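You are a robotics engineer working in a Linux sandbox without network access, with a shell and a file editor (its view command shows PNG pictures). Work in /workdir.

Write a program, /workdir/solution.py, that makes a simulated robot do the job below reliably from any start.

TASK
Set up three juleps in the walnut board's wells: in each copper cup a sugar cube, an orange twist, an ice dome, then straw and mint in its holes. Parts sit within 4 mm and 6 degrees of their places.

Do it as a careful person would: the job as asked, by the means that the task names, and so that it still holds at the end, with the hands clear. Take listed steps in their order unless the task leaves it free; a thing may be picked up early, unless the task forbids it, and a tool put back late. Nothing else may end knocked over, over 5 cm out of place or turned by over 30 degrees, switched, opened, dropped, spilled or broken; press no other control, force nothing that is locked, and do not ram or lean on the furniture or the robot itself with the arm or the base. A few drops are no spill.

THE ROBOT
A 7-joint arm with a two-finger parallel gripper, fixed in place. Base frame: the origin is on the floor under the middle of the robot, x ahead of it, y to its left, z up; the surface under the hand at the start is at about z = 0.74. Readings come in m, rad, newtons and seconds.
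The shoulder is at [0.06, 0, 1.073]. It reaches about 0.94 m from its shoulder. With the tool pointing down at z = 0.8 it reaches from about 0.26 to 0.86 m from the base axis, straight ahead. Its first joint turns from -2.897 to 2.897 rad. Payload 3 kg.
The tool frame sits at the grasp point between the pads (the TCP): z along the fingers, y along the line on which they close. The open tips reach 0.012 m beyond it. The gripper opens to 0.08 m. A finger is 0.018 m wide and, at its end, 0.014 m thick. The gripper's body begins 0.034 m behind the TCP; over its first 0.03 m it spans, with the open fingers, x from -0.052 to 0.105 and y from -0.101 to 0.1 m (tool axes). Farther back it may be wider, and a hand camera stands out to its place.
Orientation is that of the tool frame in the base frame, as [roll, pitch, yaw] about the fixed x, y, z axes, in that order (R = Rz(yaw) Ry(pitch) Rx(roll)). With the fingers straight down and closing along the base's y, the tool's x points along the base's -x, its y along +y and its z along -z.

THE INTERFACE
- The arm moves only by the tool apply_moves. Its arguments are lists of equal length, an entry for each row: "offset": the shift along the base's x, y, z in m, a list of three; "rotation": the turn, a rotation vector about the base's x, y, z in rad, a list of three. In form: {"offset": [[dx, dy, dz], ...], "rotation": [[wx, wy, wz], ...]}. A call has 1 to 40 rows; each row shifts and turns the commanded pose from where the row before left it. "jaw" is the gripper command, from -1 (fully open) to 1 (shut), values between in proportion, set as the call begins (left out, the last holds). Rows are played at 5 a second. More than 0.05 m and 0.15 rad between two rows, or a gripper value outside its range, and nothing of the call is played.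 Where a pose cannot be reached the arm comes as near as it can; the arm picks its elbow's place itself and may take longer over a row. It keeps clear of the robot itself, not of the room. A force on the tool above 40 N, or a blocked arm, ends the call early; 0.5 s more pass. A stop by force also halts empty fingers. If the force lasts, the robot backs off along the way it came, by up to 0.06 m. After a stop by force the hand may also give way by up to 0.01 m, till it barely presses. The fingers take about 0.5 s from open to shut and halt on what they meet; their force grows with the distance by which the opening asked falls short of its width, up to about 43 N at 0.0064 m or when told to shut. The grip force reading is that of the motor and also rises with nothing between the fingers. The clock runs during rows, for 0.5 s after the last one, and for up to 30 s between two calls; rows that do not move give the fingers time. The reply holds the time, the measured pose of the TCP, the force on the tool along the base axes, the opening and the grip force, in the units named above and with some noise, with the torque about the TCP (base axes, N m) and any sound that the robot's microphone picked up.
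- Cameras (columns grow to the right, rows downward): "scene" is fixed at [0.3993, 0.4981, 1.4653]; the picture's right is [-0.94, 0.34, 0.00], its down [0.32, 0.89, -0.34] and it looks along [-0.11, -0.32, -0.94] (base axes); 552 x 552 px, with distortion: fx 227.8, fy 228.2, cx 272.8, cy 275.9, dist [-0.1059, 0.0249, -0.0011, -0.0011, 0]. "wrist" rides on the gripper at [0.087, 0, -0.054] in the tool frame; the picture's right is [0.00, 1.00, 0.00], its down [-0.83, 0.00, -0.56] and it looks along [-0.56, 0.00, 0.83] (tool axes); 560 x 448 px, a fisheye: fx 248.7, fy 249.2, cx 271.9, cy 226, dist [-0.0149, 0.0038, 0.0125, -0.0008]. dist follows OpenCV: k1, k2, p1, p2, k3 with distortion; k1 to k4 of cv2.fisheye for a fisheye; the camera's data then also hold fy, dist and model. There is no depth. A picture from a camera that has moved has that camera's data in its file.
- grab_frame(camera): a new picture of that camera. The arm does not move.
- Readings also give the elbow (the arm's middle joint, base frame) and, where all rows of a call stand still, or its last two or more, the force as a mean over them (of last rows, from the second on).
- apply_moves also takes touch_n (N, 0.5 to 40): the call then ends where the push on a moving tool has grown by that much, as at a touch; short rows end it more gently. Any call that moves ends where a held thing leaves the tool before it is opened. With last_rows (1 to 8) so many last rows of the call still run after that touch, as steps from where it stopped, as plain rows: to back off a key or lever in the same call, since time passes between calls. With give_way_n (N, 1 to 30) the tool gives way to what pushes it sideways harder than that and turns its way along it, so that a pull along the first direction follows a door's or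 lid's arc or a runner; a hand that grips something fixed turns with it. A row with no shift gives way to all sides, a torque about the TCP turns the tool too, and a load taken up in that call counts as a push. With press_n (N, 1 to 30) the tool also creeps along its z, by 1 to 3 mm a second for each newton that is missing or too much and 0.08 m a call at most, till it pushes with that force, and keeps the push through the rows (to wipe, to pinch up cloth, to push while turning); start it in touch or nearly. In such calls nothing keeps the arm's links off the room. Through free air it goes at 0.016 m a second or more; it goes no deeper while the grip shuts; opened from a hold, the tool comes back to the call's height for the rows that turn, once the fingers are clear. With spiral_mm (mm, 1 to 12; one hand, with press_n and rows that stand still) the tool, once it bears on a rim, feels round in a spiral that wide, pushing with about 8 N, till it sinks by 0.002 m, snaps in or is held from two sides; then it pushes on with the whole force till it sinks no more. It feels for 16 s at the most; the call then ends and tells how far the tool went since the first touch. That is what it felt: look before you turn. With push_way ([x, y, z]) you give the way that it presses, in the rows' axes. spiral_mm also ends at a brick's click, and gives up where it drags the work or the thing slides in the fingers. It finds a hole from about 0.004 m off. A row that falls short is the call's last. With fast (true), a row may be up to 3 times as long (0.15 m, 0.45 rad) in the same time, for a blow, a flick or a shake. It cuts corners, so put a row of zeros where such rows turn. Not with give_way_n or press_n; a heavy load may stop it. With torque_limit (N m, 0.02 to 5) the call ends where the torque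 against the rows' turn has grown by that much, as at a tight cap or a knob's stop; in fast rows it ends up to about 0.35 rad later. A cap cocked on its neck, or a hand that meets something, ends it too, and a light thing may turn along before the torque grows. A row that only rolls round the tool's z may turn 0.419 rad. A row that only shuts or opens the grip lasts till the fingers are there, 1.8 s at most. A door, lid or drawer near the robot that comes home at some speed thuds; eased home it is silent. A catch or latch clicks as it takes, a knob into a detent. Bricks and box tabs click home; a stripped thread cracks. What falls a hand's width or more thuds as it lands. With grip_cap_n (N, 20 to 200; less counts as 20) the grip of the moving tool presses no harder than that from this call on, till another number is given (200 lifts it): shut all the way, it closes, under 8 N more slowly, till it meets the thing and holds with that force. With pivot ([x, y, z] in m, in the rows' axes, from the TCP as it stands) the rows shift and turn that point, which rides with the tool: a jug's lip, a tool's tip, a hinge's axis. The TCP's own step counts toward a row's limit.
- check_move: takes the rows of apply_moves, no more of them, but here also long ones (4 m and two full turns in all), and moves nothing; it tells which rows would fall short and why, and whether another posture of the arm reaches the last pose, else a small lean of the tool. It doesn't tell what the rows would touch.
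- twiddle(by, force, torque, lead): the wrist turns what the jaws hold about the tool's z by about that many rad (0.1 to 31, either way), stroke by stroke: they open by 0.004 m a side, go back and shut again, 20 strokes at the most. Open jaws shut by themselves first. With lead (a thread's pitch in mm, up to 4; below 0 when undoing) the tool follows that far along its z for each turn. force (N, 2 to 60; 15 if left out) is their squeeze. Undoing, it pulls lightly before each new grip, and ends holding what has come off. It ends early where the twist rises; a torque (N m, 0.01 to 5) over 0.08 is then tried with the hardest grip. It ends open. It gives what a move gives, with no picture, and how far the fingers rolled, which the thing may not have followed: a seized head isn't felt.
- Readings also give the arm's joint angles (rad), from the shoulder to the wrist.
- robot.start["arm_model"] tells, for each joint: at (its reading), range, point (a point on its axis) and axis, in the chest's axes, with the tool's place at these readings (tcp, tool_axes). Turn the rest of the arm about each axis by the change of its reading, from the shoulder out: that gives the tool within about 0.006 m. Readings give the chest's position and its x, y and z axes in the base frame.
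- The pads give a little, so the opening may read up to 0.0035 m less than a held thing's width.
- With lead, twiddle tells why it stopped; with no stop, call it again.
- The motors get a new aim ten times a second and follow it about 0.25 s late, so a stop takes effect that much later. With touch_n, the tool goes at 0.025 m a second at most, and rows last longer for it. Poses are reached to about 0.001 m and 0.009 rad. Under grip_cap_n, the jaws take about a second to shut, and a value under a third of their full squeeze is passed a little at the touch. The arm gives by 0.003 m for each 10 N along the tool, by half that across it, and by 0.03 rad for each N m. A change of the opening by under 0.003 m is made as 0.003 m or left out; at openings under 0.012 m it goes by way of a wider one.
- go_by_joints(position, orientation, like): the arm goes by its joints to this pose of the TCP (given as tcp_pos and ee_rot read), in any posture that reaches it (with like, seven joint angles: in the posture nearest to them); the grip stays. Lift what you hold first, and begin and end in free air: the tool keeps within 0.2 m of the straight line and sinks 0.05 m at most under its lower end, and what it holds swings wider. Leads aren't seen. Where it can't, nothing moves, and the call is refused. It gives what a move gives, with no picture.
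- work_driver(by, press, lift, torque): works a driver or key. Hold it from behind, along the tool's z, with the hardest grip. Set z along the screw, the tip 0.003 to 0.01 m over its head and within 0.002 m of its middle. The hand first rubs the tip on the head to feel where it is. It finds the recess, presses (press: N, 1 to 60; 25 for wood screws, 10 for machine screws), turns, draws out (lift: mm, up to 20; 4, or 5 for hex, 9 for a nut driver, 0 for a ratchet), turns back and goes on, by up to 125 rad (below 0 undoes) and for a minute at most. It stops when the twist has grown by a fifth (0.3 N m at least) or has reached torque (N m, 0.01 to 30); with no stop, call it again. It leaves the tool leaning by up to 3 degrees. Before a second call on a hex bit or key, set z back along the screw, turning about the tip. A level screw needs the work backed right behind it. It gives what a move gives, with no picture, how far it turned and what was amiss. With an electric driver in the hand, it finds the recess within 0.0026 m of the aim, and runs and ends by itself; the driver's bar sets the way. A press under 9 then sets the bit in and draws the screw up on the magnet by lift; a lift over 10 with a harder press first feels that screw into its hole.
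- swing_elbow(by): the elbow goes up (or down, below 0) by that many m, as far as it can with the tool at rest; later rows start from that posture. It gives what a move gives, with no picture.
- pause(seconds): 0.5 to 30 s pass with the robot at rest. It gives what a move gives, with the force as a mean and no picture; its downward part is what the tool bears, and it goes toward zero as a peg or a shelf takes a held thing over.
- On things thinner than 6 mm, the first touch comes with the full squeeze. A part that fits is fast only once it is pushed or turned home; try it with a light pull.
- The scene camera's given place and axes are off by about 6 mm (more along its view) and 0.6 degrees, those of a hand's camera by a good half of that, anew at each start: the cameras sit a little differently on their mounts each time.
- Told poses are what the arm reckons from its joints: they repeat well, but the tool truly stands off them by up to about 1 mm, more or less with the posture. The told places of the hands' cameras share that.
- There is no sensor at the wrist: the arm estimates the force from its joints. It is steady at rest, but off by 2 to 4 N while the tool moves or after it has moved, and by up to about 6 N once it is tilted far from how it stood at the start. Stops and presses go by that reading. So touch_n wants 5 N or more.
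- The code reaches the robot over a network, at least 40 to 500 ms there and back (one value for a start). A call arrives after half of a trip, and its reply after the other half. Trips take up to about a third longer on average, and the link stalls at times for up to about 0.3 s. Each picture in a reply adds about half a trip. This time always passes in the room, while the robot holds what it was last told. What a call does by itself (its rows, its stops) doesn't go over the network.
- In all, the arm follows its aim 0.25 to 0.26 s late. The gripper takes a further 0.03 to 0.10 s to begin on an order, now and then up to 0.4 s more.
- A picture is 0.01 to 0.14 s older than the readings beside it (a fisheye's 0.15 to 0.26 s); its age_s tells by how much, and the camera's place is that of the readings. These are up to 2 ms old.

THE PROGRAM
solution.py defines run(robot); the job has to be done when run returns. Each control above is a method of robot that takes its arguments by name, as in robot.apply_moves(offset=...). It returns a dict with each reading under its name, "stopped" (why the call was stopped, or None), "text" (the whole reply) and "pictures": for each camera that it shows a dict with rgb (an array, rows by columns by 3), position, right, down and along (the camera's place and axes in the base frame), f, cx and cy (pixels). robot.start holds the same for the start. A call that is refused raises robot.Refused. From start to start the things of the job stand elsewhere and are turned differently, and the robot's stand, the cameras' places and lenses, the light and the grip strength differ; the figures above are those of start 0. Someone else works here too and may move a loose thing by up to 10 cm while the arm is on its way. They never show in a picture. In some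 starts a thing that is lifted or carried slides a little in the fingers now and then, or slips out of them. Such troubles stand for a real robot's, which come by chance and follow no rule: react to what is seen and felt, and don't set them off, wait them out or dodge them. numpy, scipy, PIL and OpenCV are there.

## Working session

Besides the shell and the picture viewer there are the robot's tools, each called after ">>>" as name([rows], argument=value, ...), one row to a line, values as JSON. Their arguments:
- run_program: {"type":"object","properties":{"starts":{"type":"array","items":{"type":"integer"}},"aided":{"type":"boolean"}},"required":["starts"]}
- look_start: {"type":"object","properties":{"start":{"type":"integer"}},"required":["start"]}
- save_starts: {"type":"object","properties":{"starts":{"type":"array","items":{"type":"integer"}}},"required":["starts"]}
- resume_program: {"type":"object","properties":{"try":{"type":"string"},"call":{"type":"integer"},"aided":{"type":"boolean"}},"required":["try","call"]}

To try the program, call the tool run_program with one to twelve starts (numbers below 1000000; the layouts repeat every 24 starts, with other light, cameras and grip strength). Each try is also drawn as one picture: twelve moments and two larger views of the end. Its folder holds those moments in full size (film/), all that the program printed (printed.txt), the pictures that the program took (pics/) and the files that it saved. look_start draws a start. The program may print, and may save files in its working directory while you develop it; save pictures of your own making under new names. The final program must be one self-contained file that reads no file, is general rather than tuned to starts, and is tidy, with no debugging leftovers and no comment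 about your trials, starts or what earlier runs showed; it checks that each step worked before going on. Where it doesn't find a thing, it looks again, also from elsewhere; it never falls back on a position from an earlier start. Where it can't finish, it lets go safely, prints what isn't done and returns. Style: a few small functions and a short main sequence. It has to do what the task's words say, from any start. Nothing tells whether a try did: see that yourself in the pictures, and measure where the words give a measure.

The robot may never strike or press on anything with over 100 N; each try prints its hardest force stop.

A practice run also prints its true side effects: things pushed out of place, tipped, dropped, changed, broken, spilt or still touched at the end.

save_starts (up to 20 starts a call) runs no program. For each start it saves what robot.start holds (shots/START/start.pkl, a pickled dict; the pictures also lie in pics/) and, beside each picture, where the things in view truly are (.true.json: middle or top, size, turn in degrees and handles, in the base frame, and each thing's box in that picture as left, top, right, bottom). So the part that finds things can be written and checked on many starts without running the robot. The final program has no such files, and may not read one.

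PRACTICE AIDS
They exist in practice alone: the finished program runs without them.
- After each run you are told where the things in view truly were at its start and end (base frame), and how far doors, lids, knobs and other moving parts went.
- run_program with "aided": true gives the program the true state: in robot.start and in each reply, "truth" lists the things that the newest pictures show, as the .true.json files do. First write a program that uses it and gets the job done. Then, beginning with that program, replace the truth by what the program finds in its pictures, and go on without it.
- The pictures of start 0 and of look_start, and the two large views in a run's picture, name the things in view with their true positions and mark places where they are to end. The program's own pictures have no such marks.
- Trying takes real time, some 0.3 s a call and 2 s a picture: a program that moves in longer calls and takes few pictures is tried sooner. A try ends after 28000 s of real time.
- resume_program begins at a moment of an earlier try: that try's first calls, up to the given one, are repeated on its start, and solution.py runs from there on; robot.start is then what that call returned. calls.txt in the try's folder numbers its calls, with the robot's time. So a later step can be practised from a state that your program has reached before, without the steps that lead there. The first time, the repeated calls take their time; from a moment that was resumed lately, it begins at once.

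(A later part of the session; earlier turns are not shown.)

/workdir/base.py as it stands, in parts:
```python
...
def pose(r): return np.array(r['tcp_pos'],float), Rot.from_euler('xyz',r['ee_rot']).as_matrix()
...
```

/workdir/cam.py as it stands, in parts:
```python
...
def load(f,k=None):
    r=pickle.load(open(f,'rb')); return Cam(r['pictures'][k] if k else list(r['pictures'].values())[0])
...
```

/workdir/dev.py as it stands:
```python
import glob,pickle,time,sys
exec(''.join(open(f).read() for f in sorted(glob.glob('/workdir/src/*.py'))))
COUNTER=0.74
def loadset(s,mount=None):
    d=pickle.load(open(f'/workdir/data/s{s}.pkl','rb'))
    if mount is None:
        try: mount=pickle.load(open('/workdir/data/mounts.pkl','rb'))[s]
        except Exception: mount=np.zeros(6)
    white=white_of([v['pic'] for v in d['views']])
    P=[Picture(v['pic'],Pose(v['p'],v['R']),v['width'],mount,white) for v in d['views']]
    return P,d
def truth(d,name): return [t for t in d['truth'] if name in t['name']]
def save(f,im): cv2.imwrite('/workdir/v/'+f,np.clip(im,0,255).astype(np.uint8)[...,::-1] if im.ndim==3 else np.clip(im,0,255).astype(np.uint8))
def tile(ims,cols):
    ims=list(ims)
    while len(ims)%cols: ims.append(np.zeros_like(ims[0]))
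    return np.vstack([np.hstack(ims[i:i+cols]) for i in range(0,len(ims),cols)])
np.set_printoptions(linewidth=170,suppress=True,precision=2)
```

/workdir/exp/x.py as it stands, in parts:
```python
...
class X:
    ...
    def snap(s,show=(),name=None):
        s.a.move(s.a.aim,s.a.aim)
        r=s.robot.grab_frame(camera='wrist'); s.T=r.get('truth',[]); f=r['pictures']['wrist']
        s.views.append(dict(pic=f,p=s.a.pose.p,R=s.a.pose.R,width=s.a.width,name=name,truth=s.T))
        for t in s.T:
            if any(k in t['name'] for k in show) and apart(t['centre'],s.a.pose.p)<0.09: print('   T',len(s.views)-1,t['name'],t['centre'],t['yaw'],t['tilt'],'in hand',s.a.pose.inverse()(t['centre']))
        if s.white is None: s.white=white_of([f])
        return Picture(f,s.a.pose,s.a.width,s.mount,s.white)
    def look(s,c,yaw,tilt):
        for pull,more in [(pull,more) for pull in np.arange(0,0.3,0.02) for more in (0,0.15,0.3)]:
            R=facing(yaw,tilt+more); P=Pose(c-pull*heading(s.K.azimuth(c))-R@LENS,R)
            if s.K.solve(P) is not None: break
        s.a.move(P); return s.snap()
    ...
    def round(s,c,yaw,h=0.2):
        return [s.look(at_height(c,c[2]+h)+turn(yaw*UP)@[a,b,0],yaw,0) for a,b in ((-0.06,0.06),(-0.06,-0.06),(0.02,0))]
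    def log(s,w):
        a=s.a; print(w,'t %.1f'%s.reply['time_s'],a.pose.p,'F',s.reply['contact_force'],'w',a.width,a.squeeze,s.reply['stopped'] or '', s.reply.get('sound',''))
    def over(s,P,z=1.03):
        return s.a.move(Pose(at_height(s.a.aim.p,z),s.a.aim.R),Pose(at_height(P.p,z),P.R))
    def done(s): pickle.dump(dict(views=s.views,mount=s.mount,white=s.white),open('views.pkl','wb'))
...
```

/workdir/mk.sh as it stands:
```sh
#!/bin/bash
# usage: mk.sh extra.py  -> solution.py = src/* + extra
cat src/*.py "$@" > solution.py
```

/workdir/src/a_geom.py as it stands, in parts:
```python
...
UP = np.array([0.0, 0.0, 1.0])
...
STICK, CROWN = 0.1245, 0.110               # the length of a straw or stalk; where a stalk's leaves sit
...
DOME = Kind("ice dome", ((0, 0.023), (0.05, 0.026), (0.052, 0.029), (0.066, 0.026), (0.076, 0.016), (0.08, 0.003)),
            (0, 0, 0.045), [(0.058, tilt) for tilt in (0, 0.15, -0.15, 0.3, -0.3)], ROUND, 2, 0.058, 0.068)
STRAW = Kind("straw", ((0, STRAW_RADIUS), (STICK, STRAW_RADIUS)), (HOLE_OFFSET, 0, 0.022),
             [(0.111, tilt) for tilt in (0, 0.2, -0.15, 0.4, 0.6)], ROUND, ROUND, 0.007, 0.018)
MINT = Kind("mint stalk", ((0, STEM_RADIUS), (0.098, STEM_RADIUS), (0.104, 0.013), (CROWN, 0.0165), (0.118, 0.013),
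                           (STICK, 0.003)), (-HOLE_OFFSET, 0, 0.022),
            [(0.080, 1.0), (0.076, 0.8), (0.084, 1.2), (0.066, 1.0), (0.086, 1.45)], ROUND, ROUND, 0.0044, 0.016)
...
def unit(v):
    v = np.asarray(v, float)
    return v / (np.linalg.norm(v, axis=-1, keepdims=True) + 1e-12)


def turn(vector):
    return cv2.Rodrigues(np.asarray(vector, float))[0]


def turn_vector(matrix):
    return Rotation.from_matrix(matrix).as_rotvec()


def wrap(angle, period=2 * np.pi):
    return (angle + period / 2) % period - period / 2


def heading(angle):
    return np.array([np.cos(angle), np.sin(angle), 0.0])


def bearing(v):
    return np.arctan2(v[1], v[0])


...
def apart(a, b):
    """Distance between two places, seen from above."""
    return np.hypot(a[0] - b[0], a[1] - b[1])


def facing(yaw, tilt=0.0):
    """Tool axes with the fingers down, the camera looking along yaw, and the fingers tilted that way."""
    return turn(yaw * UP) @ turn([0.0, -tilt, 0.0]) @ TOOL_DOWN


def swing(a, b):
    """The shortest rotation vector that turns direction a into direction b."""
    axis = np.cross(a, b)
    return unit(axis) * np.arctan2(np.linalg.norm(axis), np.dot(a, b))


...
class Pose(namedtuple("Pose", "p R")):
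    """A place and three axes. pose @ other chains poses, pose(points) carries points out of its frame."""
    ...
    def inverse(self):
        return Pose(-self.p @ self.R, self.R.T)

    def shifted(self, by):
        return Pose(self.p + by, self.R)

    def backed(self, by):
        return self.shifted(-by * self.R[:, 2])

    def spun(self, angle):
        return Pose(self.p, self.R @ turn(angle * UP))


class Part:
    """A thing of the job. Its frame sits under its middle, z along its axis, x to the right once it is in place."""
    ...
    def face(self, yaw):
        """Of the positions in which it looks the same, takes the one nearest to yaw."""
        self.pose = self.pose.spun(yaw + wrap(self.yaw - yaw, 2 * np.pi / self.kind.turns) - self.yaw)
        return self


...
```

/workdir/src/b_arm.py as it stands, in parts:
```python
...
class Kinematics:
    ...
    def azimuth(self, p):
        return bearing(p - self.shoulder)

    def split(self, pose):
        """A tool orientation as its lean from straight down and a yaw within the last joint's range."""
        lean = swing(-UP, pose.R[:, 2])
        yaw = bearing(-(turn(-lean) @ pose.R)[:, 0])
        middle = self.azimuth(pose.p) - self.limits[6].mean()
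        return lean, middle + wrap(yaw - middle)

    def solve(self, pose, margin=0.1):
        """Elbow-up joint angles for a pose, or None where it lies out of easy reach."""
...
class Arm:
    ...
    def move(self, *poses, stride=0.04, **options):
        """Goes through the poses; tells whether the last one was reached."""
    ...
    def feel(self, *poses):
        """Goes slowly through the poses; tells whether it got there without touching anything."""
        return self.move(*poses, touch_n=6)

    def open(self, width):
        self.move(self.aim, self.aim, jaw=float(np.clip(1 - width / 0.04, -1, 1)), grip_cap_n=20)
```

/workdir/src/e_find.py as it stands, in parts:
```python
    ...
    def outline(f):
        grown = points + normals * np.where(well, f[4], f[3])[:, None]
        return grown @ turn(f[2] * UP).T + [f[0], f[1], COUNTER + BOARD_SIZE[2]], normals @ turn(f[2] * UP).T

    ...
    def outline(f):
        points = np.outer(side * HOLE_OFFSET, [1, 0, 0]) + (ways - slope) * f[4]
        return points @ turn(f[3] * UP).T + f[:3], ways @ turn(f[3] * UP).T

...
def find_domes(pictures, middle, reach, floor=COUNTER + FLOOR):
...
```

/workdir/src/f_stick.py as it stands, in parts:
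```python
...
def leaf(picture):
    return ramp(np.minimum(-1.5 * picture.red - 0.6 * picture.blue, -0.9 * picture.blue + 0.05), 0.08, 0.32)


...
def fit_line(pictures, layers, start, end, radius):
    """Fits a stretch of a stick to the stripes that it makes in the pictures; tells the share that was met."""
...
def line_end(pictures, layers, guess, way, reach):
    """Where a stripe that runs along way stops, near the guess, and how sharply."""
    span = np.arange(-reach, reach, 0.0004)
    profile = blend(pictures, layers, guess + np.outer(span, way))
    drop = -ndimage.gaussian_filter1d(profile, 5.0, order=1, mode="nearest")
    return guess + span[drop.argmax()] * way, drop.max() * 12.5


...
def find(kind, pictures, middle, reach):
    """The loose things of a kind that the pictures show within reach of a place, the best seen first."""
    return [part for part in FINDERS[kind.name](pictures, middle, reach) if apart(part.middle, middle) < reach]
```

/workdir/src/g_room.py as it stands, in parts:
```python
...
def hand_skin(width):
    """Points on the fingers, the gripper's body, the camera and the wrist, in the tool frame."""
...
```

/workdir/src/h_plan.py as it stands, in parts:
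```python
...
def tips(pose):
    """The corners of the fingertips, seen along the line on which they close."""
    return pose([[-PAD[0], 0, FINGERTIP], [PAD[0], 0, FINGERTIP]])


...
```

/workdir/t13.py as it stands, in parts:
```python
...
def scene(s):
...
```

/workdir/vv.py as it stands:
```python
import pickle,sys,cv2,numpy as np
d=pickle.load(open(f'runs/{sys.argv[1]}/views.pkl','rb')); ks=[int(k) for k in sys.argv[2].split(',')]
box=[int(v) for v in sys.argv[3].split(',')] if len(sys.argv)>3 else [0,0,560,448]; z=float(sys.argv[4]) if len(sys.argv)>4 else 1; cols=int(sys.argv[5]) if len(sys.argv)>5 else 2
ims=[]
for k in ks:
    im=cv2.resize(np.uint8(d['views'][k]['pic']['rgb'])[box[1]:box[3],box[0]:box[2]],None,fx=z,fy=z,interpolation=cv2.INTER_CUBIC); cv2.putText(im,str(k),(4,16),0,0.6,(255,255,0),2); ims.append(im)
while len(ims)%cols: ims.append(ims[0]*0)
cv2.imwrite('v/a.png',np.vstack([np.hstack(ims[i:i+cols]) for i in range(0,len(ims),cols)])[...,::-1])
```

View /workdir/v/a.png

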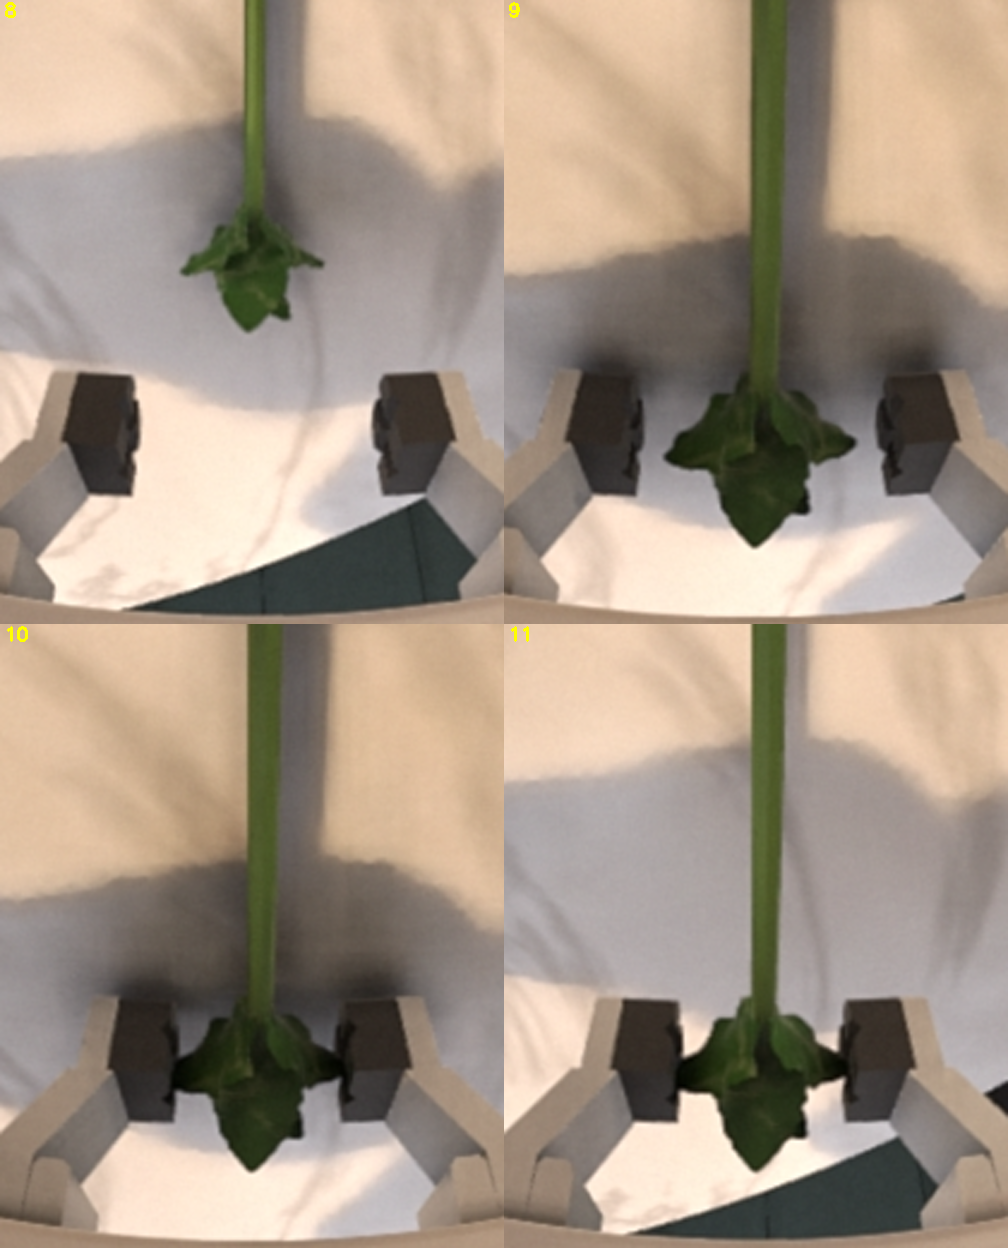

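```bash
cd /workdir && cat > exp/m2.py <<'E'
def run(robot):
    x=X(robot); a=x.a; a.open(0.045); x.over(a.pose,1.1); x.mount=np.array([-0.0009,-0.002,0.0044,-0.0028,-0.0006,-0.0028]); x.white=np.array([238.,209,186])
    for c,dome,th,cap,yaws in [([0.436,0.128,0.749],[0.561,0.206],0.75,200,(0,0.5,3.1,2.6)),([0.659,-0.162,0.749],[0.56,0.031],0.9,20,(2.6,3.1,0.5))]:
        c=np.array(c); P=x.round(c,x.K.azimuth(c),0.27); M=find(MINT,P,c,0.05)[0]; print(M.foot,M.way,M.quality)
        D=find_domes(x.round(np.array([*dome,0.875]),0,0.2),np.array([*dome,0]),0.02,floor=0.797)
        D=D[0].face(-np.pi/2) if D else Part(DOME,[*dome,0.797],-np.pi/2); print('dome',D.foot,D.yaw,D.quality)
        gs=[Pose(CROWN*UP,facing(y,th)) for y in np.radians(np.arange(0,360,1))]
        g=min(gs,key=lambda g:(M.pose@g).R[2,2]); G=M.pose@g; g=g.backed((0.7435-tips(G)[:,2].min())/-G.R[2,2]); G=M.pose@g
        print('pick',G.p,'lean',x.K.split(G),x.K.solve(G), 'low',G(hand_skin(0.042))[:,2].min(),'crown in hand',g.inverse()(CROWN*UP))
        if x.K.solve(G) is None: continue
        x.over(G.backed(0.05)); a.move(G.backed(0.05)); x.snap(['mint']); a.feel(G); x.log('at'); x.snap(['mint'])
        a.move(a.aim,a.aim,a.aim,a.aim,jaw=1,grip_cap_n=cap); x.log('grip'); x.snap(['mint'])
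        a.move(G.shifted(0.12*UP)); x.snap(['mint'])
        seat=D.pose@Pose(np.array(MINT.seat),np.eye(3))
        for y in yaws:
            S=min([seat.spun(s) for s in np.radians(np.arange(0,360,2))],key=lambda S:abs(wrap(bearing((S@g).R[:,2])-y)))
            Q=S@g
            if x.K.solve(Q.shifted(0.06*UP)) is not None and x.K.solve(Q.shifted(0.03*UP)) is not None: break
        print('put yaw',y,Q.p)
        x.over(Q,1.06); x.log('over'); x.snap(['mint']); print(a.pose.p-a.aim.p,turn_vector(a.pose.R@a.aim.R.T))
        a.move(Q.shifted(0.061*UP)); x.snap(['mint']); a.feel(Q.shifted(0.034*UP)); x.log('in'); x.snap(['mint'])
        a.open(0.044); x.snap(['mint','dome']); a.move(a.aim.backed(0.05)); x.snap(['mint','dome']); x.over(Pose(a.aim.p,facing(x.K.split(a.aim)[1])),1.08)
    x.done()
E
./mk.sh exp/x.py exp/m2.py
```

```text
(no output)
```

>>> resume_program(try="021_start17", call=146, aided=true)

```text
start 17: the program ran to its end; ended at 321 s after 96 calls; force stops 0; side effects: jl straw1 broken; jl straw2 broken; picture: runs/024_start17/film.png
truly, at the start (base frame, m): walnut serving board middle [0.56, 0.12, 0.751], turned -90.0 degrees; copper julep cup middle [0.612, 0.33, 0.787], turned -146.0 degrees; white sugar cube middle [0.484, -0.078, 0.751], turned -96.0 degrees; orange twist middle [0.479, -0.124, 0.751], turned -102.0 degrees; crushed ice dome middle [0.68, 0.223, 0.784], turned -90.0 degrees; black paper straw middle [0.776, -0.057, 0.808], turned -85.0 degrees; mint stalk middle [0.436, 0.128, 0.749], turned -136.0 degrees; copper julep cup middle [0.779, 0.131, 0.787], turned -84.0 degrees; white sugar cube middle [0.53, -0.084, 0.751], turned -89.0 degrees; orange twist middle [0.525, -0.129, 0.751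], turned -96.0 degrees; crushed ice dome middle [0.68, 0.135, 0.784], turned -90.0 degrees; black paper straw middle [0.78, -0.107, 0.808], turned -85.0 degrees; mint stalk middle [0.788, 0.234, 0.749], turned 28.0 degrees; copper julep cup middle [0.717, 0.347, 0.787], turned 100.0 degrees; white sugar cube middle [0.577, -0.089, 0.751], turned -82.0 degrees; orange twist middle [0.572, -0.135, 0.751], turned -90.0 degrees
truly, at the end (base frame, m): walnut serving board middle [0.56, 0.12, 0.751], turned -90.0 degrees; copper julep cup middle [0.56, 0.208, 0.799], turned -148.0 degrees; white sugar cube middle [0.484, -0.078, 0.751], turned -96.0 degrees; orange twist middle [0.479, -0.124, 0.751], turned -102.0 degrees; crushed ice dome middle [0.56, 0.206, 0.837], turned -88.0 degrees; black paper straw middle [0.562, 0.191, 0.881], turned -71.0 degrees; mint stalk middle [0.563, 0.222, 0.881], turned 119.0 degrees; copper julep cup middle [0.561, 0.121, 0.799], turned -84.0 degrees; white sugar cube middle [0.53, -0.084, 0.751], turned -89.0 degrees; orange twist middle [0.525, -0.129, 0.751], turned -96.0 degrees; crushed ice dome middle [0.56, 0.12, 0.837], turned -90.0 degrees; black paper straw middle [0.561, 0.104, 0.881], turned -76.0 degrees; mint stalk middle [0.788, 0.234, 0.749], turned 28.0 degrees; copper julep cup middle [0.56, 0.031, 0.799], turned 100.0 degrees; white sugar cube middle [0.577, -0.089, 0.751], turned -82.0 degrees; orange twist middle [0.572, -0.135, 0.751], turned -90.0 degrees
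 [0.     0.     0.0061]
   T 6 mint stalk [0.436, 0.128, 0.749] -136.0 83 in hand [ 0.0332 -0.0001  0.0898]
at t 232.9 [0.4006 0.1648 0.7581] F [-1.0, -0.1, 3.6] w 0.0448 0.1  
   T 7 mint stalk [0.436, 0.128, 0.749] -136.0 83 in hand [ 0.0332 -0.0003  0.0402]
grip t 235.9 [0.4004 0.1649 0.7582] F [-1.1, 0.0, 3.5] w 0.0296 22.5  
   T 8 mint stalk [0.436, 0.128, 0.75] -136.0 83 in hand [ 0.0338 -0.0003  0.0394]
   T 9 mint stalk [0.436, 0.129, 0.87] -136.0 83 in hand [ 0.0336 -0.0006  0.039 ]
put yaw 0.5 [0.557  0.2169 0.933 ]
over t 246.0 [0.5574 0.2149 1.0597] F [-2.1, -0.2, 1.8] w 0.0296 22.5  
   T 10 mint stalk [0.559, 0.216, 1.008] 119.0 1 in hand [0.0336 0.     0.0394]
[ 0.0001 -0.0019 -0.0003] [-0.0024  0.0021  0.0033]
   T 11 mint stalk [0.559, 0.216, 0.942] 119.0 0 in hand [ 0.0334 -0.0002  0.0392]
in t 252.3 [0.5572 0.215  0.9665] F [-1.2, -1.2, 1.7] w 0.0296 22.7  
   T 12 mint stalk [0.559, 0.216, 0.915] 119.0 0 in hand [ 0.0336 -0.0001  0.0393]
   T 13 crushed ice dome [0.56, 0.206, 0.837] -88.0 0 in hand [ 0.0894 -0.0096  0.0937]
   T 13 mint stalk [0.563, 0.222, 0.881] 119.0 8 in hand [0.052  0.0032 0.0684]
   T 14 crushed ice dome [0.56, 0.206, 0.837] -88.0 0 in hand [ 0.0894 -0.0098  0.1442]
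   T 14 mint stalk [0.563, 0.222, 0.881] 119.0 8 in hand [0.052  0.003  0.1189]
   T 14 crushed ice dome [0.56, 0.12, 0.837] -90.0 0 in hand [ 0.1188 -0.0857  0.1166]
[ 0.5994 -0.148   0.7418] [ 0.9655 -0.2309  0.1204] 0.9999999999834058
dome [0.5603 0.0312 0.7967] -1.5733580989251406 0.8970190145555715
pick [ 0.7076 -0.1738  0.7584] lean (array([ 0.1279,  0.535 , -0.    ]), np.float64(-0.23470911697958763)) [-0.2575  1.2639 -0.0029  0.7993 -0.0077  1.6288 -0.0226] low 0.7435 crown in hand [0.    0.    0.004]
at t 291.5 [ 0.7151 -0.1733  0.797 ] F [0.7, -0.4, 2.3] w 0.0437 0.1 stopped in row 3: the force on the tool changed by as much as was asked; the commanded pose now lies on the row's line, as far along as the tool got 
grip t 295.3 [ 0.7154 -0.1732  0.7972] F [-0.2, -0.5, 0.7] w 0.0 2.2  
put yaw 2.6 [0.563  0.0422 0.9312]
over t 301.0 [ 0.7068 -0.1734  1.001 ] F [0.6, -0.4, -0.7] w 0.0 2.2  
[-0.0002  0.     -0.0004] [0. 0. 0.]
in t 311.1 [0.5627 0.0421 0.9635] F [-1.1, -1.6, 1.7] w 0.0 2.0  
   T 28 crushed ice dome [0.56, 0.12, 0.837] -90.0 0 in hand [ 0.0731 -0.0657  0.1118]
   T 28 crushed ice dome [0.56, 0.031, 0.837] -90.0 0 in hand [0.101  0.0112 0.0767]
   T 29 crushed ice dome [0.56, 0.031, 0.837] -90.0 0 in hand [0.1013 0.0117 0.1259]
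```

```bash
cd /workdir && python3 vv.py 024_start17 10,11,12,13 170,90,380,350 2.4 2; python3 - <<'E'
import pickle
d=pickle.load(open('/workdir/runs/024_start17/views.pkl','rb'))
for k in (4,14,29):
    print(k)
    for t in d['views'][k]['truth']:
        if any(n in t['name'] for n in('straw','mint','dome')): print('  ',t)
import json
for s in (13,22,4,6):
    T=json.load(open(f'/workdir/shots/{s}/pics/000_scene.true.json'))
    T=T if isinstance(T,list) else T.get('things',T)
    for t in T:
        if 'mint' in t['name'] or 'straw' in t['name']: print(s,t['name'],t['centre'],t['tilt'],t['foot_top_z'],t['size'])
E
```

```text
4
   {'name': 'crushed ice dome', 'centre': [0.561, 0.206, 0.837], 'size': [0.058, 0.058, 0.08], 'yaw': -88.0, 'tilt': 0, 'foot_top_z': [0.797, 0.876]}
   {'name': 'black paper straw', 'centre': [0.563, 0.192, 0.881], 'size': [0.007, 0.007, 0.125], 'yaw': -71.0, 'tilt': 4, 'foot_top_z': [0.819, 0.944]}
   {'name': 'mint stalk', 'centre': [0.436, 0.128, 0.749], 'size': [0.033, 0.031, 0.124], 'yaw': -136.0, 'tilt': 83, 'foot_top_z': [0.726, 0.772]}
   {'name': 'crushed ice dome', 'centre': [0.56, 0.12, 0.837], 'size': [0.058, 0.058, 0.08], 'yaw': -90.0, 'tilt': 0, 'foot_top_z': [0.797, 0.876]}
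   {'name': 'black paper straw', 'centre': [0.561, 0.104, 0.881], 'size': [0.007, 0.007, 0.125], 'yaw': -76.0, 'tilt': 6, 'foot_top_z': [0.819, 0.944]}
   {'name': 'mint stalk', 'centre': [0.788, 0.234, 0.749], 'size': [0.033, 0.031, 0.124], 'yaw': 28.0, 'tilt': 83, 'foot_top_z': [0.726, 0.772]}
14
   {'name': 'crushed ice dome', 'centre': [0.56, 0.206, 0.837], 'size': [0.058, 0.058, 0.08], 'yaw': -88.0, 'tilt': 0, 'foot_top_z': [0.797, 0.876]}
   {'name': 'black paper straw', 'centre': [0.562, 0.191, 0.881], 'size': [0.007, 0.007, 0.125], 'yaw': -71.0, 'tilt': 5, 'foot_top_z': [0.819, 0.944]}
   {'name': 'mint stalk', 'centre': [0.563, 0.222, 0.881], 'size': [0.033, 0.031, 0.124], 'yaw': 119.0, 'tilt': 8, 'foot_top_z': [0.816, 0.945]}
   {'name': 'crushed ice dome', 'centre': [0.56, 0.12, 0.837], 'size': [0.058, 0.058, 0.08], 'yaw': -90.0, 'tilt': 0, 'foot_top_z': [0.797, 0.876]}
   {'name': 'black paper straw', 'centre': [0.561, 0.104, 0.881], 'size': [0.007, 0.007, 0.125], 'yaw': -76.0, 'tilt': 6, 'foot_top_z': [0.819, 0.944]}
   {'name': 'mint stalk', 'centre': [0.788, 0.234, 0.749], 'size': [0.033, 0.031, 0.124], 'yaw': 28.0, 'tilt': 83, 'foot_top_z': [0.726, 0.772]}
   {'name': 'crushed ice dome', 'centre': [0.56, 0.031, 0.837], 'size': [0.058, 0.058, 0.08], 'yaw': -90.0, 'tilt': 0, 'foot_top_z': [0.797, 0.876]}
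   {'name': 'black paper straw', 'centre': [0.56, 0.019, 0.881], 'size': [0.007, 0.007, 0.125], 'yaw': -74.0, 'tilt': 0, 'foot_top_z': [0.819, 0.944]}
   {'name': 'mint stalk', 'centre': [0.659, -0.162, 0.749], 'size': [0.033, 0.031, 0.124], 'yaw': 77.0, 'tilt': 83, 'foot_top_z': [0.726, 0.772]}
29
   {'name': 'crushed ice dome', 'centre': [0.56, 0.206, 0.837], 'size': [0.058, 0.058, 0.08], 'yaw': -88.0, 'tilt': 0, 'foot_top_z': [0.797, 0.876]}
   {'name': 'black paper straw', 'centre': [0.562, 0.191, 0.881], 'size': [0.007, 0.007, 0.125], 'yaw': -71.0, 'tilt': 5, 'foot_top_z': [0.819, 0.944]}
   {'name': 'mint stalk', 'centre': [0.563, 0.222, 0.881], 'size': [0.033, 0.031, 0.124], 'yaw': 119.0, 'tilt': 8, 'foot_top_z': [0.816, 0.945]}
   {'name': 'crushed ice dome', 'centre': [0.56, 0.12, 0.837], 'size': [0.058, 0.058, 0.08], 'yaw': -90.0, 'tilt': 0, 'foot_top_z': [0.797, 0.876]}
   {'name': 'black paper straw', 'centre': [0.561, 0.104, 0.881], 'size': [0.007, 0.007, 0.125], 'yaw': -76.0, 'tilt': 6, 'foot_top_z': [0.819, 0.944]}
   {'name': 'mint stalk', 'centre': [0.788, 0.234, 0.749], 'size': [0.033, 0.031, 0.124], 'yaw': 28.0, 'tilt': 83, 'foot_top_z': [0.726, 0.772]}
   {'name': 'crushed ice dome', 'centre': [0.56, 0.031, 0.837], 'size': [0.058, 0.058, 0.08], 'yaw': -90.0, 'tilt': 0, 'foot_top_z': [0.797, 0.876]}
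   {'name': 'black paper straw', 'centre': [0.56, 0.019, 0.881], 'size': [0.007, 0.007, 0.125], 'yaw': -74.0, 'tilt': 0, 'foot_top_z': [0.819, 0.944]}
13 black paper straw [0.575, 0.582, 0.808] 0 [0.746, 0.871] [0.007, 0.007, 0.125]
13 mint stalk [0.294, 0.389, 0.749] 83 [0.726, 0.772] [0.033, 0.031, 0.124]
13 black paper straw [0.614, 0.551, 0.808] 0 [0.746, 0.871] [0.007, 0.007, 0.125]
13 mint stalk [0.414, 0.718, 0.749] 83 [0.726, 0.772] [0.033, 0.031, 0.124]
22 black paper straw [0.793, -0.059, 0.808] 0 [0.746, 0.871] [0.007, 0.007, 0.125]
22 mint stalk [0.504, -0.021, 0.749] 83 [0.726, 0.772] [0.033, 0.031, 0.124]
22 black paper straw [0.792, -0.109, 0.808] 0 [0.746, 0.871] [0.007, 0.007, 0.125]
22 mint stalk [0.762, 0.078, 0.749] 83 [0.726, 0.772] [0.033, 0.031, 0.124]
4 black paper straw [0.498, 0.664, 0.808] 0 [0.746, 0.871] [0.007, 0.007, 0.125]
4 mint stalk [0.402, 0.443, 0.749] 83 [0.72, 0.779] [0.033, 0.031, 0.124]
4 black paper straw [0.528, 0.623, 0.808] 0 [0.746, 0.871] [0.007, 0.007, 0.125]
4 mint stalk [0.468, 0.583, 0.78] 71 [0.741, 0.82] [0.033, 0.031, 0.124]
6 black paper straw [0.741, 0.036, 0.808] 0 [0.746, 0.871] [0.007, 0.007, 0.125]
6 mint stalk [0.468, 0.052, 0.749] 83 [0.726, 0.772] [0.033, 0.031, 0.124]
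6 black paper straw [0.742, -0.014, 0.808] 0 [0.746, 0.871] [0.007, 0.007, 0.125]
6 mint stalk [0.864, -0.062, 0.8] 17 [0.734, 0.866] [0.033, 0.031, 0.124]
```

View /workdir/v/a.png

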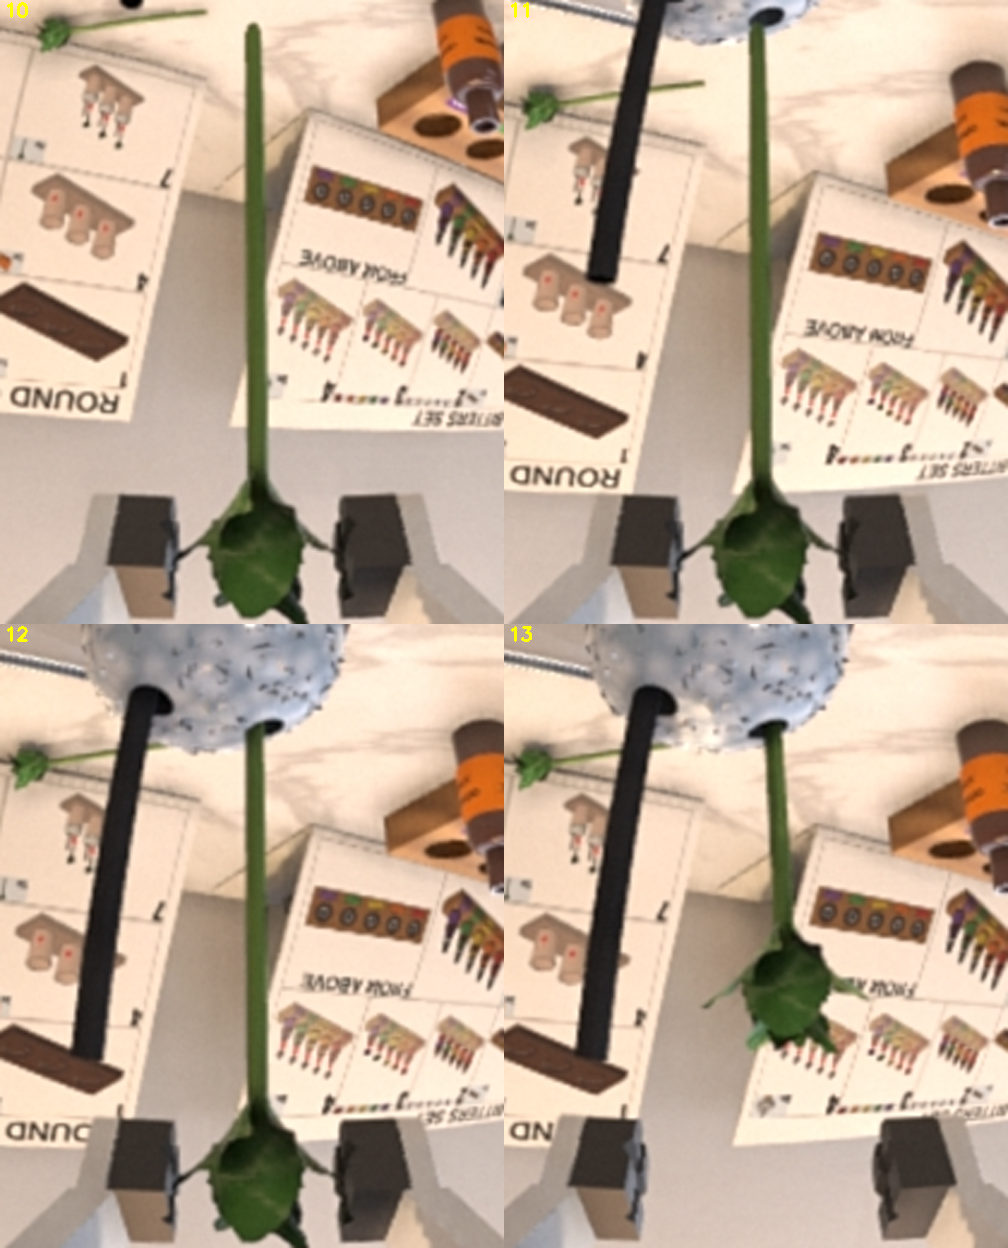

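```bash
cd /workdir && python3 - <<'E'
from t13 import *
d,parts=scene(70)
for p in parts:
    if p.kind in (MINT,STRAW): print(p.kind.name,p.foot*1e3,'tilt %.1f'%np.degrees(np.arccos(p.way[2])))
import json,glob
for s in range(24):
    L=[]
    for f in glob.glob(f'/workdir/shots/{s}/pics/*.true.json'):
        T=json.load(open(f)); T=T if isinstance(T,list) else T.get('things',T)
        L+=[(tuple(t['centre']),t['tilt']) for t in T if 'mint' in t['name']]
    print(s,sorted(set(L)))
E
grep -l "mint" runs/*/printed.txt | head
```

```text
straw [ 790.06 -158.97  746.  ] tilt 0.2
straw [792.52 -59.51 746.  ] tilt 0.3
straw [ 791.57 -109.38  746.  ] tilt 0.4
mint stalk [520.18  35.82 741.18] tilt 82.7
mint stalk [732.02 130.15 741.16] tilt 82.9
mint stalk [ 742.09 -157.47  751.9 ] tilt 1.0
0 [((0.386, 0.177, 0.749), 83), ((0.751, 0.5, 0.749), 83)]
1 [((0.27, 0.414, 0.749), 83), ((0.361, 0.283, 0.749), 83)]
2 [((0.533, 0.279, 0.753), 79), ((0.58, 0.642, 0.749), 83)]
3 [((0.487, 0.282, 0.749), 83), ((0.684, 0.58, 0.749), 83)]
4 [((0.402, 0.443, 0.749), 83), ((0.468, 0.583, 0.78), 71)]
5 [((0.389, 0.132, 0.749), 83), ((0.754, 0.01, 0.754), 88)]
6 [((0.468, 0.052, 0.749), 83), ((0.864, -0.062, 0.8), 17)]
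7 [((0.663, 0.035, 0.749), 83), ((0.759, 0.082, 0.752), 80)]
8 [((0.431, -0.156, 0.749), 83), ((0.767, 0.191, 0.749), 83)]
9 [((0.364, 0.29, 0.749), 83), ((0.528, 0.638, 0.749), 83)]
10 [((0.402, -0.078, 0.749), 83), ((0.59, 0.252, 0.749), 83)]
11 [((0.597, 0.617, 0.754), 88), ((0.655, 0.44, 0.753), 87)]
12 [((0.379, 0.28, 0.749), 83), ((0.461, 0.72, 0.749), 83)]
13 [((0.294, 0.389, 0.749), 83), ((0.414, 0.718, 0.749), 83)]
14 [((0.338, 0.322, 0.749), 83), ((0.468, 0.243, 0.749), 83)]
15 [((0.42, 0.144, 0.749), 83), ((0.449, -0.069, 0.749), 83)]
16 [((0.397, -0.01, 0.749), 83), ((0.788, 0.222, 0.763), 98)]
17 [((0.436, 0.128, 0.749), 83), ((0.788, 0.234, 0.749), 83)]
18 [((0.412, 0.033, 0.749), 83), ((0.627, -0.16, 0.749), 83)]
19 [((0.752, 0.284, 0.749), 83), ((0.796, 0.246, 0.749), 83)]
20 [((0.188, 0.774, 0.749), 83), ((0.584, 0.439, 0.749), 83)]
21 [((0.255, 0.667, 0.749), 83), ((0.569, 0.483, 0.749), 83)]
22 [((0.504, -0.021, 0.749), 83), ((0.762, 0.078, 0.749), 83)]
23 [((0.503, -0.1, 0.758), 93), ((0.786, 0.133, 0.749), 83)]
runs/004_start17/printed.txt
runs/022_start17/printed.txt
runs/023_start17/printed.txt
runs/024_start17/printed.txt
```

View /workdir/runs/024_start17/film.png

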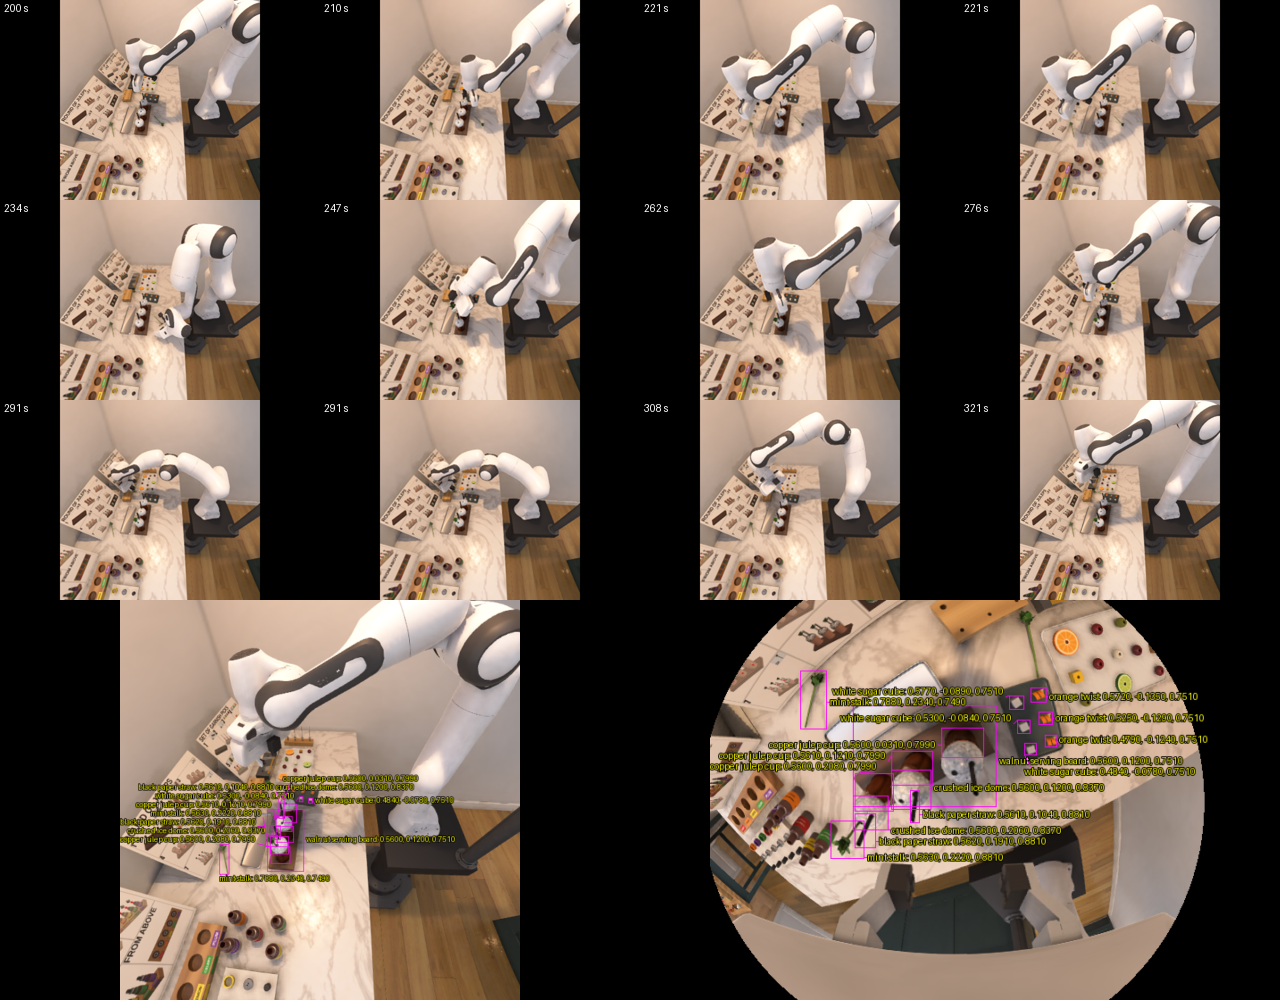

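```bash
cd /workdir && python3 - <<'E'
import pickle,numpy as np
d=pickle.load(open('/workdir/runs/024_start17/views.pkl','rb'))
from scipy.spatial.transform import Rotation as R
for v in d['views'][7:13]:
    p=v['pic']; print({k:(np.array(x).tolist()) for k,x in p.items() if k in('position','right','along','age_s')}, R.from_matrix(v['R']).as_euler('xyz'),v['p'])
E
grep -n "" runs/024_start17/calls.txt | sed -n 176,200p; cat exp/e5.py | head -60; cat toy/drop.py | head -70
```

```text
{'position': [0.4224, 0.1427, 0.8556], 'right': [-0.7225, -0.6913, 0.0061], 'along': [0.069, -0.0809, -0.9943], 'age_s': 0.183} [ 3.134 -0.703 -0.803] [0.4004 0.1649 0.7582]
{'position': [0.4224, 0.1427, 0.8555], 'right': [-0.7225, -0.6913, 0.0061], 'along': [0.069, -0.0809, -0.9943], 'age_s': 0.185} [ 3.134 -0.703 -0.803] [0.4004 0.1649 0.7582]
{'position': [0.4227, 0.1431, 0.9758], 'right': [-0.7226, -0.6912, 0.0063], 'along': [0.0688, -0.081, -0.9943], 'age_s': 0.176} [ 3.134 -0.703 -0.803] [0.4005 0.1654 0.8781]
{'position': [0.4691, 0.1683, 1.0409], 'right': [-0.4698, 0.8827, -0.0008], 'along': [0.8601, 0.4576, -0.2253], 'age_s': 0.19} [-3.14   0.747 -2.651] [0.5571 0.215  1.0597]
{'position': [0.4688, 0.1682, 0.9744], 'right': [-0.4707, 0.8824, 0.003], 'along': [0.8599, 0.4595, -0.2223], 'age_s': 0.202} [ 3.138  0.749 -2.654] [0.557  0.215  0.9934]
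{'position': [0.4692, 0.1683, 0.9478], 'right': [-0.4709, 0.8822, 0.0031], 'along': [0.8597, 0.4596, -0.2226], 'age_s': 0.184} [ 3.138  0.749 -2.654] [0.5571 0.215  0.9666]
176:176 237.2 s grab_frame
177:177 238.6 s apply_moves
178:178 239.7 s apply_moves
179:179 239.9 s grab_frame
180:180 246.0 s apply_moves
181:181 247.1 s apply_moves
182:182 247.2 s grab_frame
183:183 249.1 s apply_moves
184:184 250.2 s apply_moves
185:185 250.4 s grab_frame
186:186 252.3 s apply_moves
187:187 253.3 s apply_moves
188:188 253.5 s grab_frame
189:189 254.9 s apply_moves
190:190 256.0 s apply_moves
191:191 256.2 s grab_frame
192:192 257.6 s apply_moves
193:193 258.7 s apply_moves
194:194 258.9 s grab_frame
195:195 261.8 s apply_moves
196:196 265.2 s apply_moves
197:197 267.1 s apply_moves
198:198 267.3 s grab_frame
199:199 268.7 s apply_moves
200:200 269.8 s apply_moves
def run(robot):
    x=X(robot); a=x.a
    np.set_printoptions(linewidth=150,suppress=True)
    def err(p,R): return np.r_[p-a.p,turn_vector(R@a.R.T)]
    def show(w,p,R): print(w,np.round(err(p,R)*1e3,1),np.array(a.reply['joint angles']))
    for p,R in [(np.array([0.45,-0.1,0.86]),facing(0.3)),(np.array([0.5,0.3,0.9]),facing(2.0))]:
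        x.go(p+0.05*UP,R); x.go(p,R); show('first',p,R)
        for k in range(2): x.go(p,R); show('still',p,R)
        c=np.zeros(6)
        for k in range(4):
            c+=err(p,R); P,Q=p+c[:3],turn(c[3:])@R
            a.move((P+0.01*UP,Q),(P,Q)); show('from above',p,R)
        for k in range(4):
            c+=err(p,R); P,Q=p+c[:3],turn(c[3:])@R
            q=x.K.solve(p,R); p1,R1=x.K.forward(q+0.012*np.array([1,-1,1,1,1,1,1]))[:2]
            a.move((p1+c[:3],turn(c[3:])@R1),(p1+c[:3],turn(c[3:])@R1),(P,Q)); show('by joints',p,R)
        for k in range(5):
            c+=0.3*err(p,R); P,Q=p+c[:3],turn(c[3:])@R
            a.move((P,Q)); show('small',p,R)
import mujoco,numpy as np,itertools
from scipy.spatial.transform import Rotation as Ro
def model(dt,solref,floor,multi,cone):
    g={'cyl':'<geom type="cylinder" size="0.025 0.002" pos="0 0 0.002" mass="0.04"/>','box':'<geom type="box" size="0.025 0.025 0.002" pos="0 0 0.002" mass="0.04"/>'}[floor]
    return mujoco.MjModel.from_xml_string(f'''<mujoco><option timestep="{dt}" cone="{cone}" impratio="10" integrator="implicitfast"><flag multiccd="{multi}"/></option>
<default><geom solref="{solref} 1" solimp="0.95 0.99 0.001" friction="0.8 0.005 0.0001" condim="4"/></default>
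<worldbody><geom type="box" size="1 1 0.02" pos="0 0 -0.02"/><body><freejoint/>{g}</body><body pos="0.009 0 0.1"><freejoint/><geom type="box" size="0.0075 0.0075 0.0075" mass="0.004"/></body></worldbody></mujoco>''')
rng=np.random.default_rng(0)
for dt,solref,floor,multi in [(0.002,0.004,'cyl','enable'),(0.002,0.01,'cyl','enable'),(0.001,0.004,'cyl','enable'),(0.002,0.004,'box','enable'),(0.002,0.01,'box','enable'),(0.002,0.004,'cyl','disable')]:
    m=model(dt,solref,floor,multi,'elliptic'); row=[]
    for tilt in (0,0.5,1,2,3,4,6,10,20):
        ok=0
        for k in range(30):
            d=mujoco.MjData(m); a=rng.uniform(0,6.28); d.qpos[9]=0.1+rng.uniform(0,0.003)
            d.qpos[10:14]=np.roll(Ro.from_rotvec(np.array([np.cos(a),np.sin(a),0])*tilt*1e-3).as_quat(),1)
            mujoco.mj_step(m,d,int(0.6/dt))
            ok+= np.hypot(d.qpos[7]-0.009,d.qpos[8])<0.003 and 2*np.arccos(min(1,abs(d.qpos[10])))<0.09
        row.append(int(ok))
    print(dt,solref,floor,multi,row)
```

```bash
cd /workdir && cat >> exp/x.py <<'E'
def in_hand(pic,kind,part,grip):
    layer=[(leaf if kind is MINT else soot)(pic)]
    low,high,share=fit_line([pic],layer,part(0.008*UP),part((grip-0.025)*UP),kind.outline[0][1])
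    way=unit(high-low); foot,sharp=line_end([pic],layer,low-0.008*way,-way,0.012)
    top=high+0.025*way; top=top+(part(grip*UP)-top)@way*way
    ray=unit(foot-pic.place); b=ray@(top-pic.place); d=b+np.sqrt(max(b*b-((top-pic.place)**2).sum()+grip**2,0))
    foot=pic.place+d*ray; way=unit(top-foot)
    return Pose(foot,turn(swing(part.R[:,2],way))@part.R),share,sharp
def settle(a,P,n=6):
    a.move(P)
    for k in range(n):
        dp=P.p-a.pose.p; dr=turn_vector(P.R@a.pose.R.T)
        if np.abs(dp).max()<0.0004 and np.abs(dr).max()<0.004: break
        a.move(Pose(a.aim.p+0.8*dp,turn(0.8*dr)@a.aim.R))
E
cat > exp/m3.py <<'E'
def run(robot):
    x=X(robot); a=x.a; a.open(0.045); x.over(a.pose,1.1); x.mount=np.array([-0.0009,-0.002,0.0044,-0.0028,-0.0006,-0.0028]); x.white=np.array([238.,209,186])
    hole=np.array([0.5598,0.2187,0.819])
    for k,(cap,dz) in enumerate([(20,0.0),(20,0.0),(20,0.002),(20,-0.001)]):
        P=[x.look(hole+[0,0,0.26]+0.09*heading(y+np.pi),y,0.0) for y in (-0.8,0,0.8,1.6)]
        t=[t for t in x.T if 'mint' in t['name'] and apart(t['centre'],hole)<0.02]; print('truth',t)
        layers=[leaf(p) for p in P]
        M=find(MINT,P,hole,0.04); print([(m.foot,m.way,m.quality) for m in M])
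        if not M: break
        M=M[0]; M.pose=Pose(M.foot+M.way*(0.819-M.foot[2]),M.pose.R)
        G=Pose(M.pose((CROWN+0.002)*UP),turn(swing(UP,M.way))@facing(np.pi/2))
        x.over(G.backed(0.04),1.08); a.move(G.backed(0.04)); settle(a,G); x.snap(['mint'])
        a.move(a.aim,a.aim,a.aim,a.aim,jaw=1,grip_cap_n=cap); x.log('grip'); held=a.pose.inverse()@M.pose; x.snap(['mint'])
        a.move(a.aim.backed(0.07)); pic=x.snap(['mint'])
        seen,share,sharp=in_hand(pic,MINT,a.pose@held,CROWN); new=a.pose.inverse()@seen
        print('held',held.p,held.R[:,2],'seen',new.p,new.R[:,2],share,sharp)
        now=a.pose@new; goal=Pose(hole,turn(swing(now.R[:,2],UP))@now.R)@new.inverse()
        settle(a,goal.shifted(0.065*UP)); x.snap(['mint']); a.move(goal.shifted(0.006*UP)); settle(a,goal.shifted(0.003*UP)); a.move(a.aim.shifted((dz-0.003)*UP)); x.log('down'); x.snap(['mint'])
        print('est',(a.pose@new).p,(a.pose@new).R[:,2])
        a.open(0.040); x.snap(['mint']); a.move(a.aim.backed(0.06)); x.snap(['mint']); a.open(0.045); x.over(a.aim,1.08)
    x.done()
E
./mk.sh exp/x.py exp/m3.py
```

```text
(no output)
```

>>> resume_program(try="024_start17", call=196, aided=true)

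```text
start 17: the program ran to its end; ended at 283 s after 14 calls; force stops 0; side effects: jl straw1 broken; jl straw2 broken; picture: runs/025_start17/film.png
truly, at the start (base frame, m): walnut serving board middle [0.56, 0.12, 0.751], turned -90.0 degrees; copper julep cup middle [0.612, 0.33, 0.787], turned -146.0 degrees; white sugar cube middle [0.484, -0.078, 0.751], turned -96.0 degrees; orange twist middle [0.479, -0.124, 0.751], turned -102.0 degrees; crushed ice dome middle [0.68, 0.223, 0.784], turned -90.0 degrees; black paper straw middle [0.776, -0.057, 0.808], turned -85.0 degrees; mint stalk middle [0.436, 0.128, 0.749], turned -136.0 degrees; copper julep cup middle [0.779, 0.131, 0.787], turned -84.0 degrees; white sugar cube middle [0.53, -0.084, 0.751], turned -89.0 degrees; orange twist middle [0.525, -0.129, 0.751], turned -96.0 degrees; crushed ice dome middle [0.68, 0.135, 0.784], turned -90.0 degrees; black paper straw middle [0.78, -0.107, 0.808], turned -85.0 degrees; mint stalk middle [0.788, 0.234, 0.749], turned 28.0 degrees; copper julep cup middle [0.717, 0.347, 0.787], turned 100.0 degrees; white sugar cube middle [0.577, -0.089, 0.751], turned -82.0 degrees; orange twist middle [0.572, -0.135, 0.751], turned -90.0 degrees
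truly, at the end (base frame, m): walnut serving board middle [0.56, 0.12, 0.751], turned -90.0 degrees; copper julep cup middle [0.56, 0.208, 0.799], turned -148.0 degrees; white sugar cube middle [0.484, -0.078, 0.751], turned -96.0 degrees; crushed ice dome middle [0.56, 0.206, 0.837], turned -88.0 degrees; black paper straw middle [0.562, 0.191, 0.881], turned -71.0 degrees; mint stalk middle [0.563, 0.222, 0.881], turned 119.0 degrees; copper julep cup middle [0.561, 0.121, 0.799], turned -84.0 degrees; crushed ice dome middle [0.56, 0.12, 0.837], turned -90.0 degrees; black paper straw middle [0.561, 0.104, 0.881], turned -76.0 degrees; mint stalk middle [0.788, 0.234, 0.749], turned 28.0 degrees; copper julep cup middle [0.56, 0.031, 0.799], turned 100.0 degrees; crushed ice dome middle [0.56, 0.031, 0.837], turned -90.0 degrees; black paper straw middle [0.56, 0.019, 0.881], turned -74.0 degrees; ice pan middle [0.68, 0.135, 0.745], turned -90.0 degrees; green bitters bottle middle [0.53, 0.435, 0.792], turned -90.0 degrees; orange bitters bottle middle [0.66, 0.435, 0.792], turned -90.0 degrees
truth [{'name': 'mint stalk', 'centre': [0.563, 0.222, 0.881], 'size': [0.033, 0.031, 0.124], 'yaw': 119.0, 'tilt': 8, 'foot_top_z': [0.816, 0.945]}]
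[]
```

```bash
cd /workdir && python3 vv.py 025_start17 0,1,2,3 120,60,440,320 1.7 2
```

```text
(no output)
```

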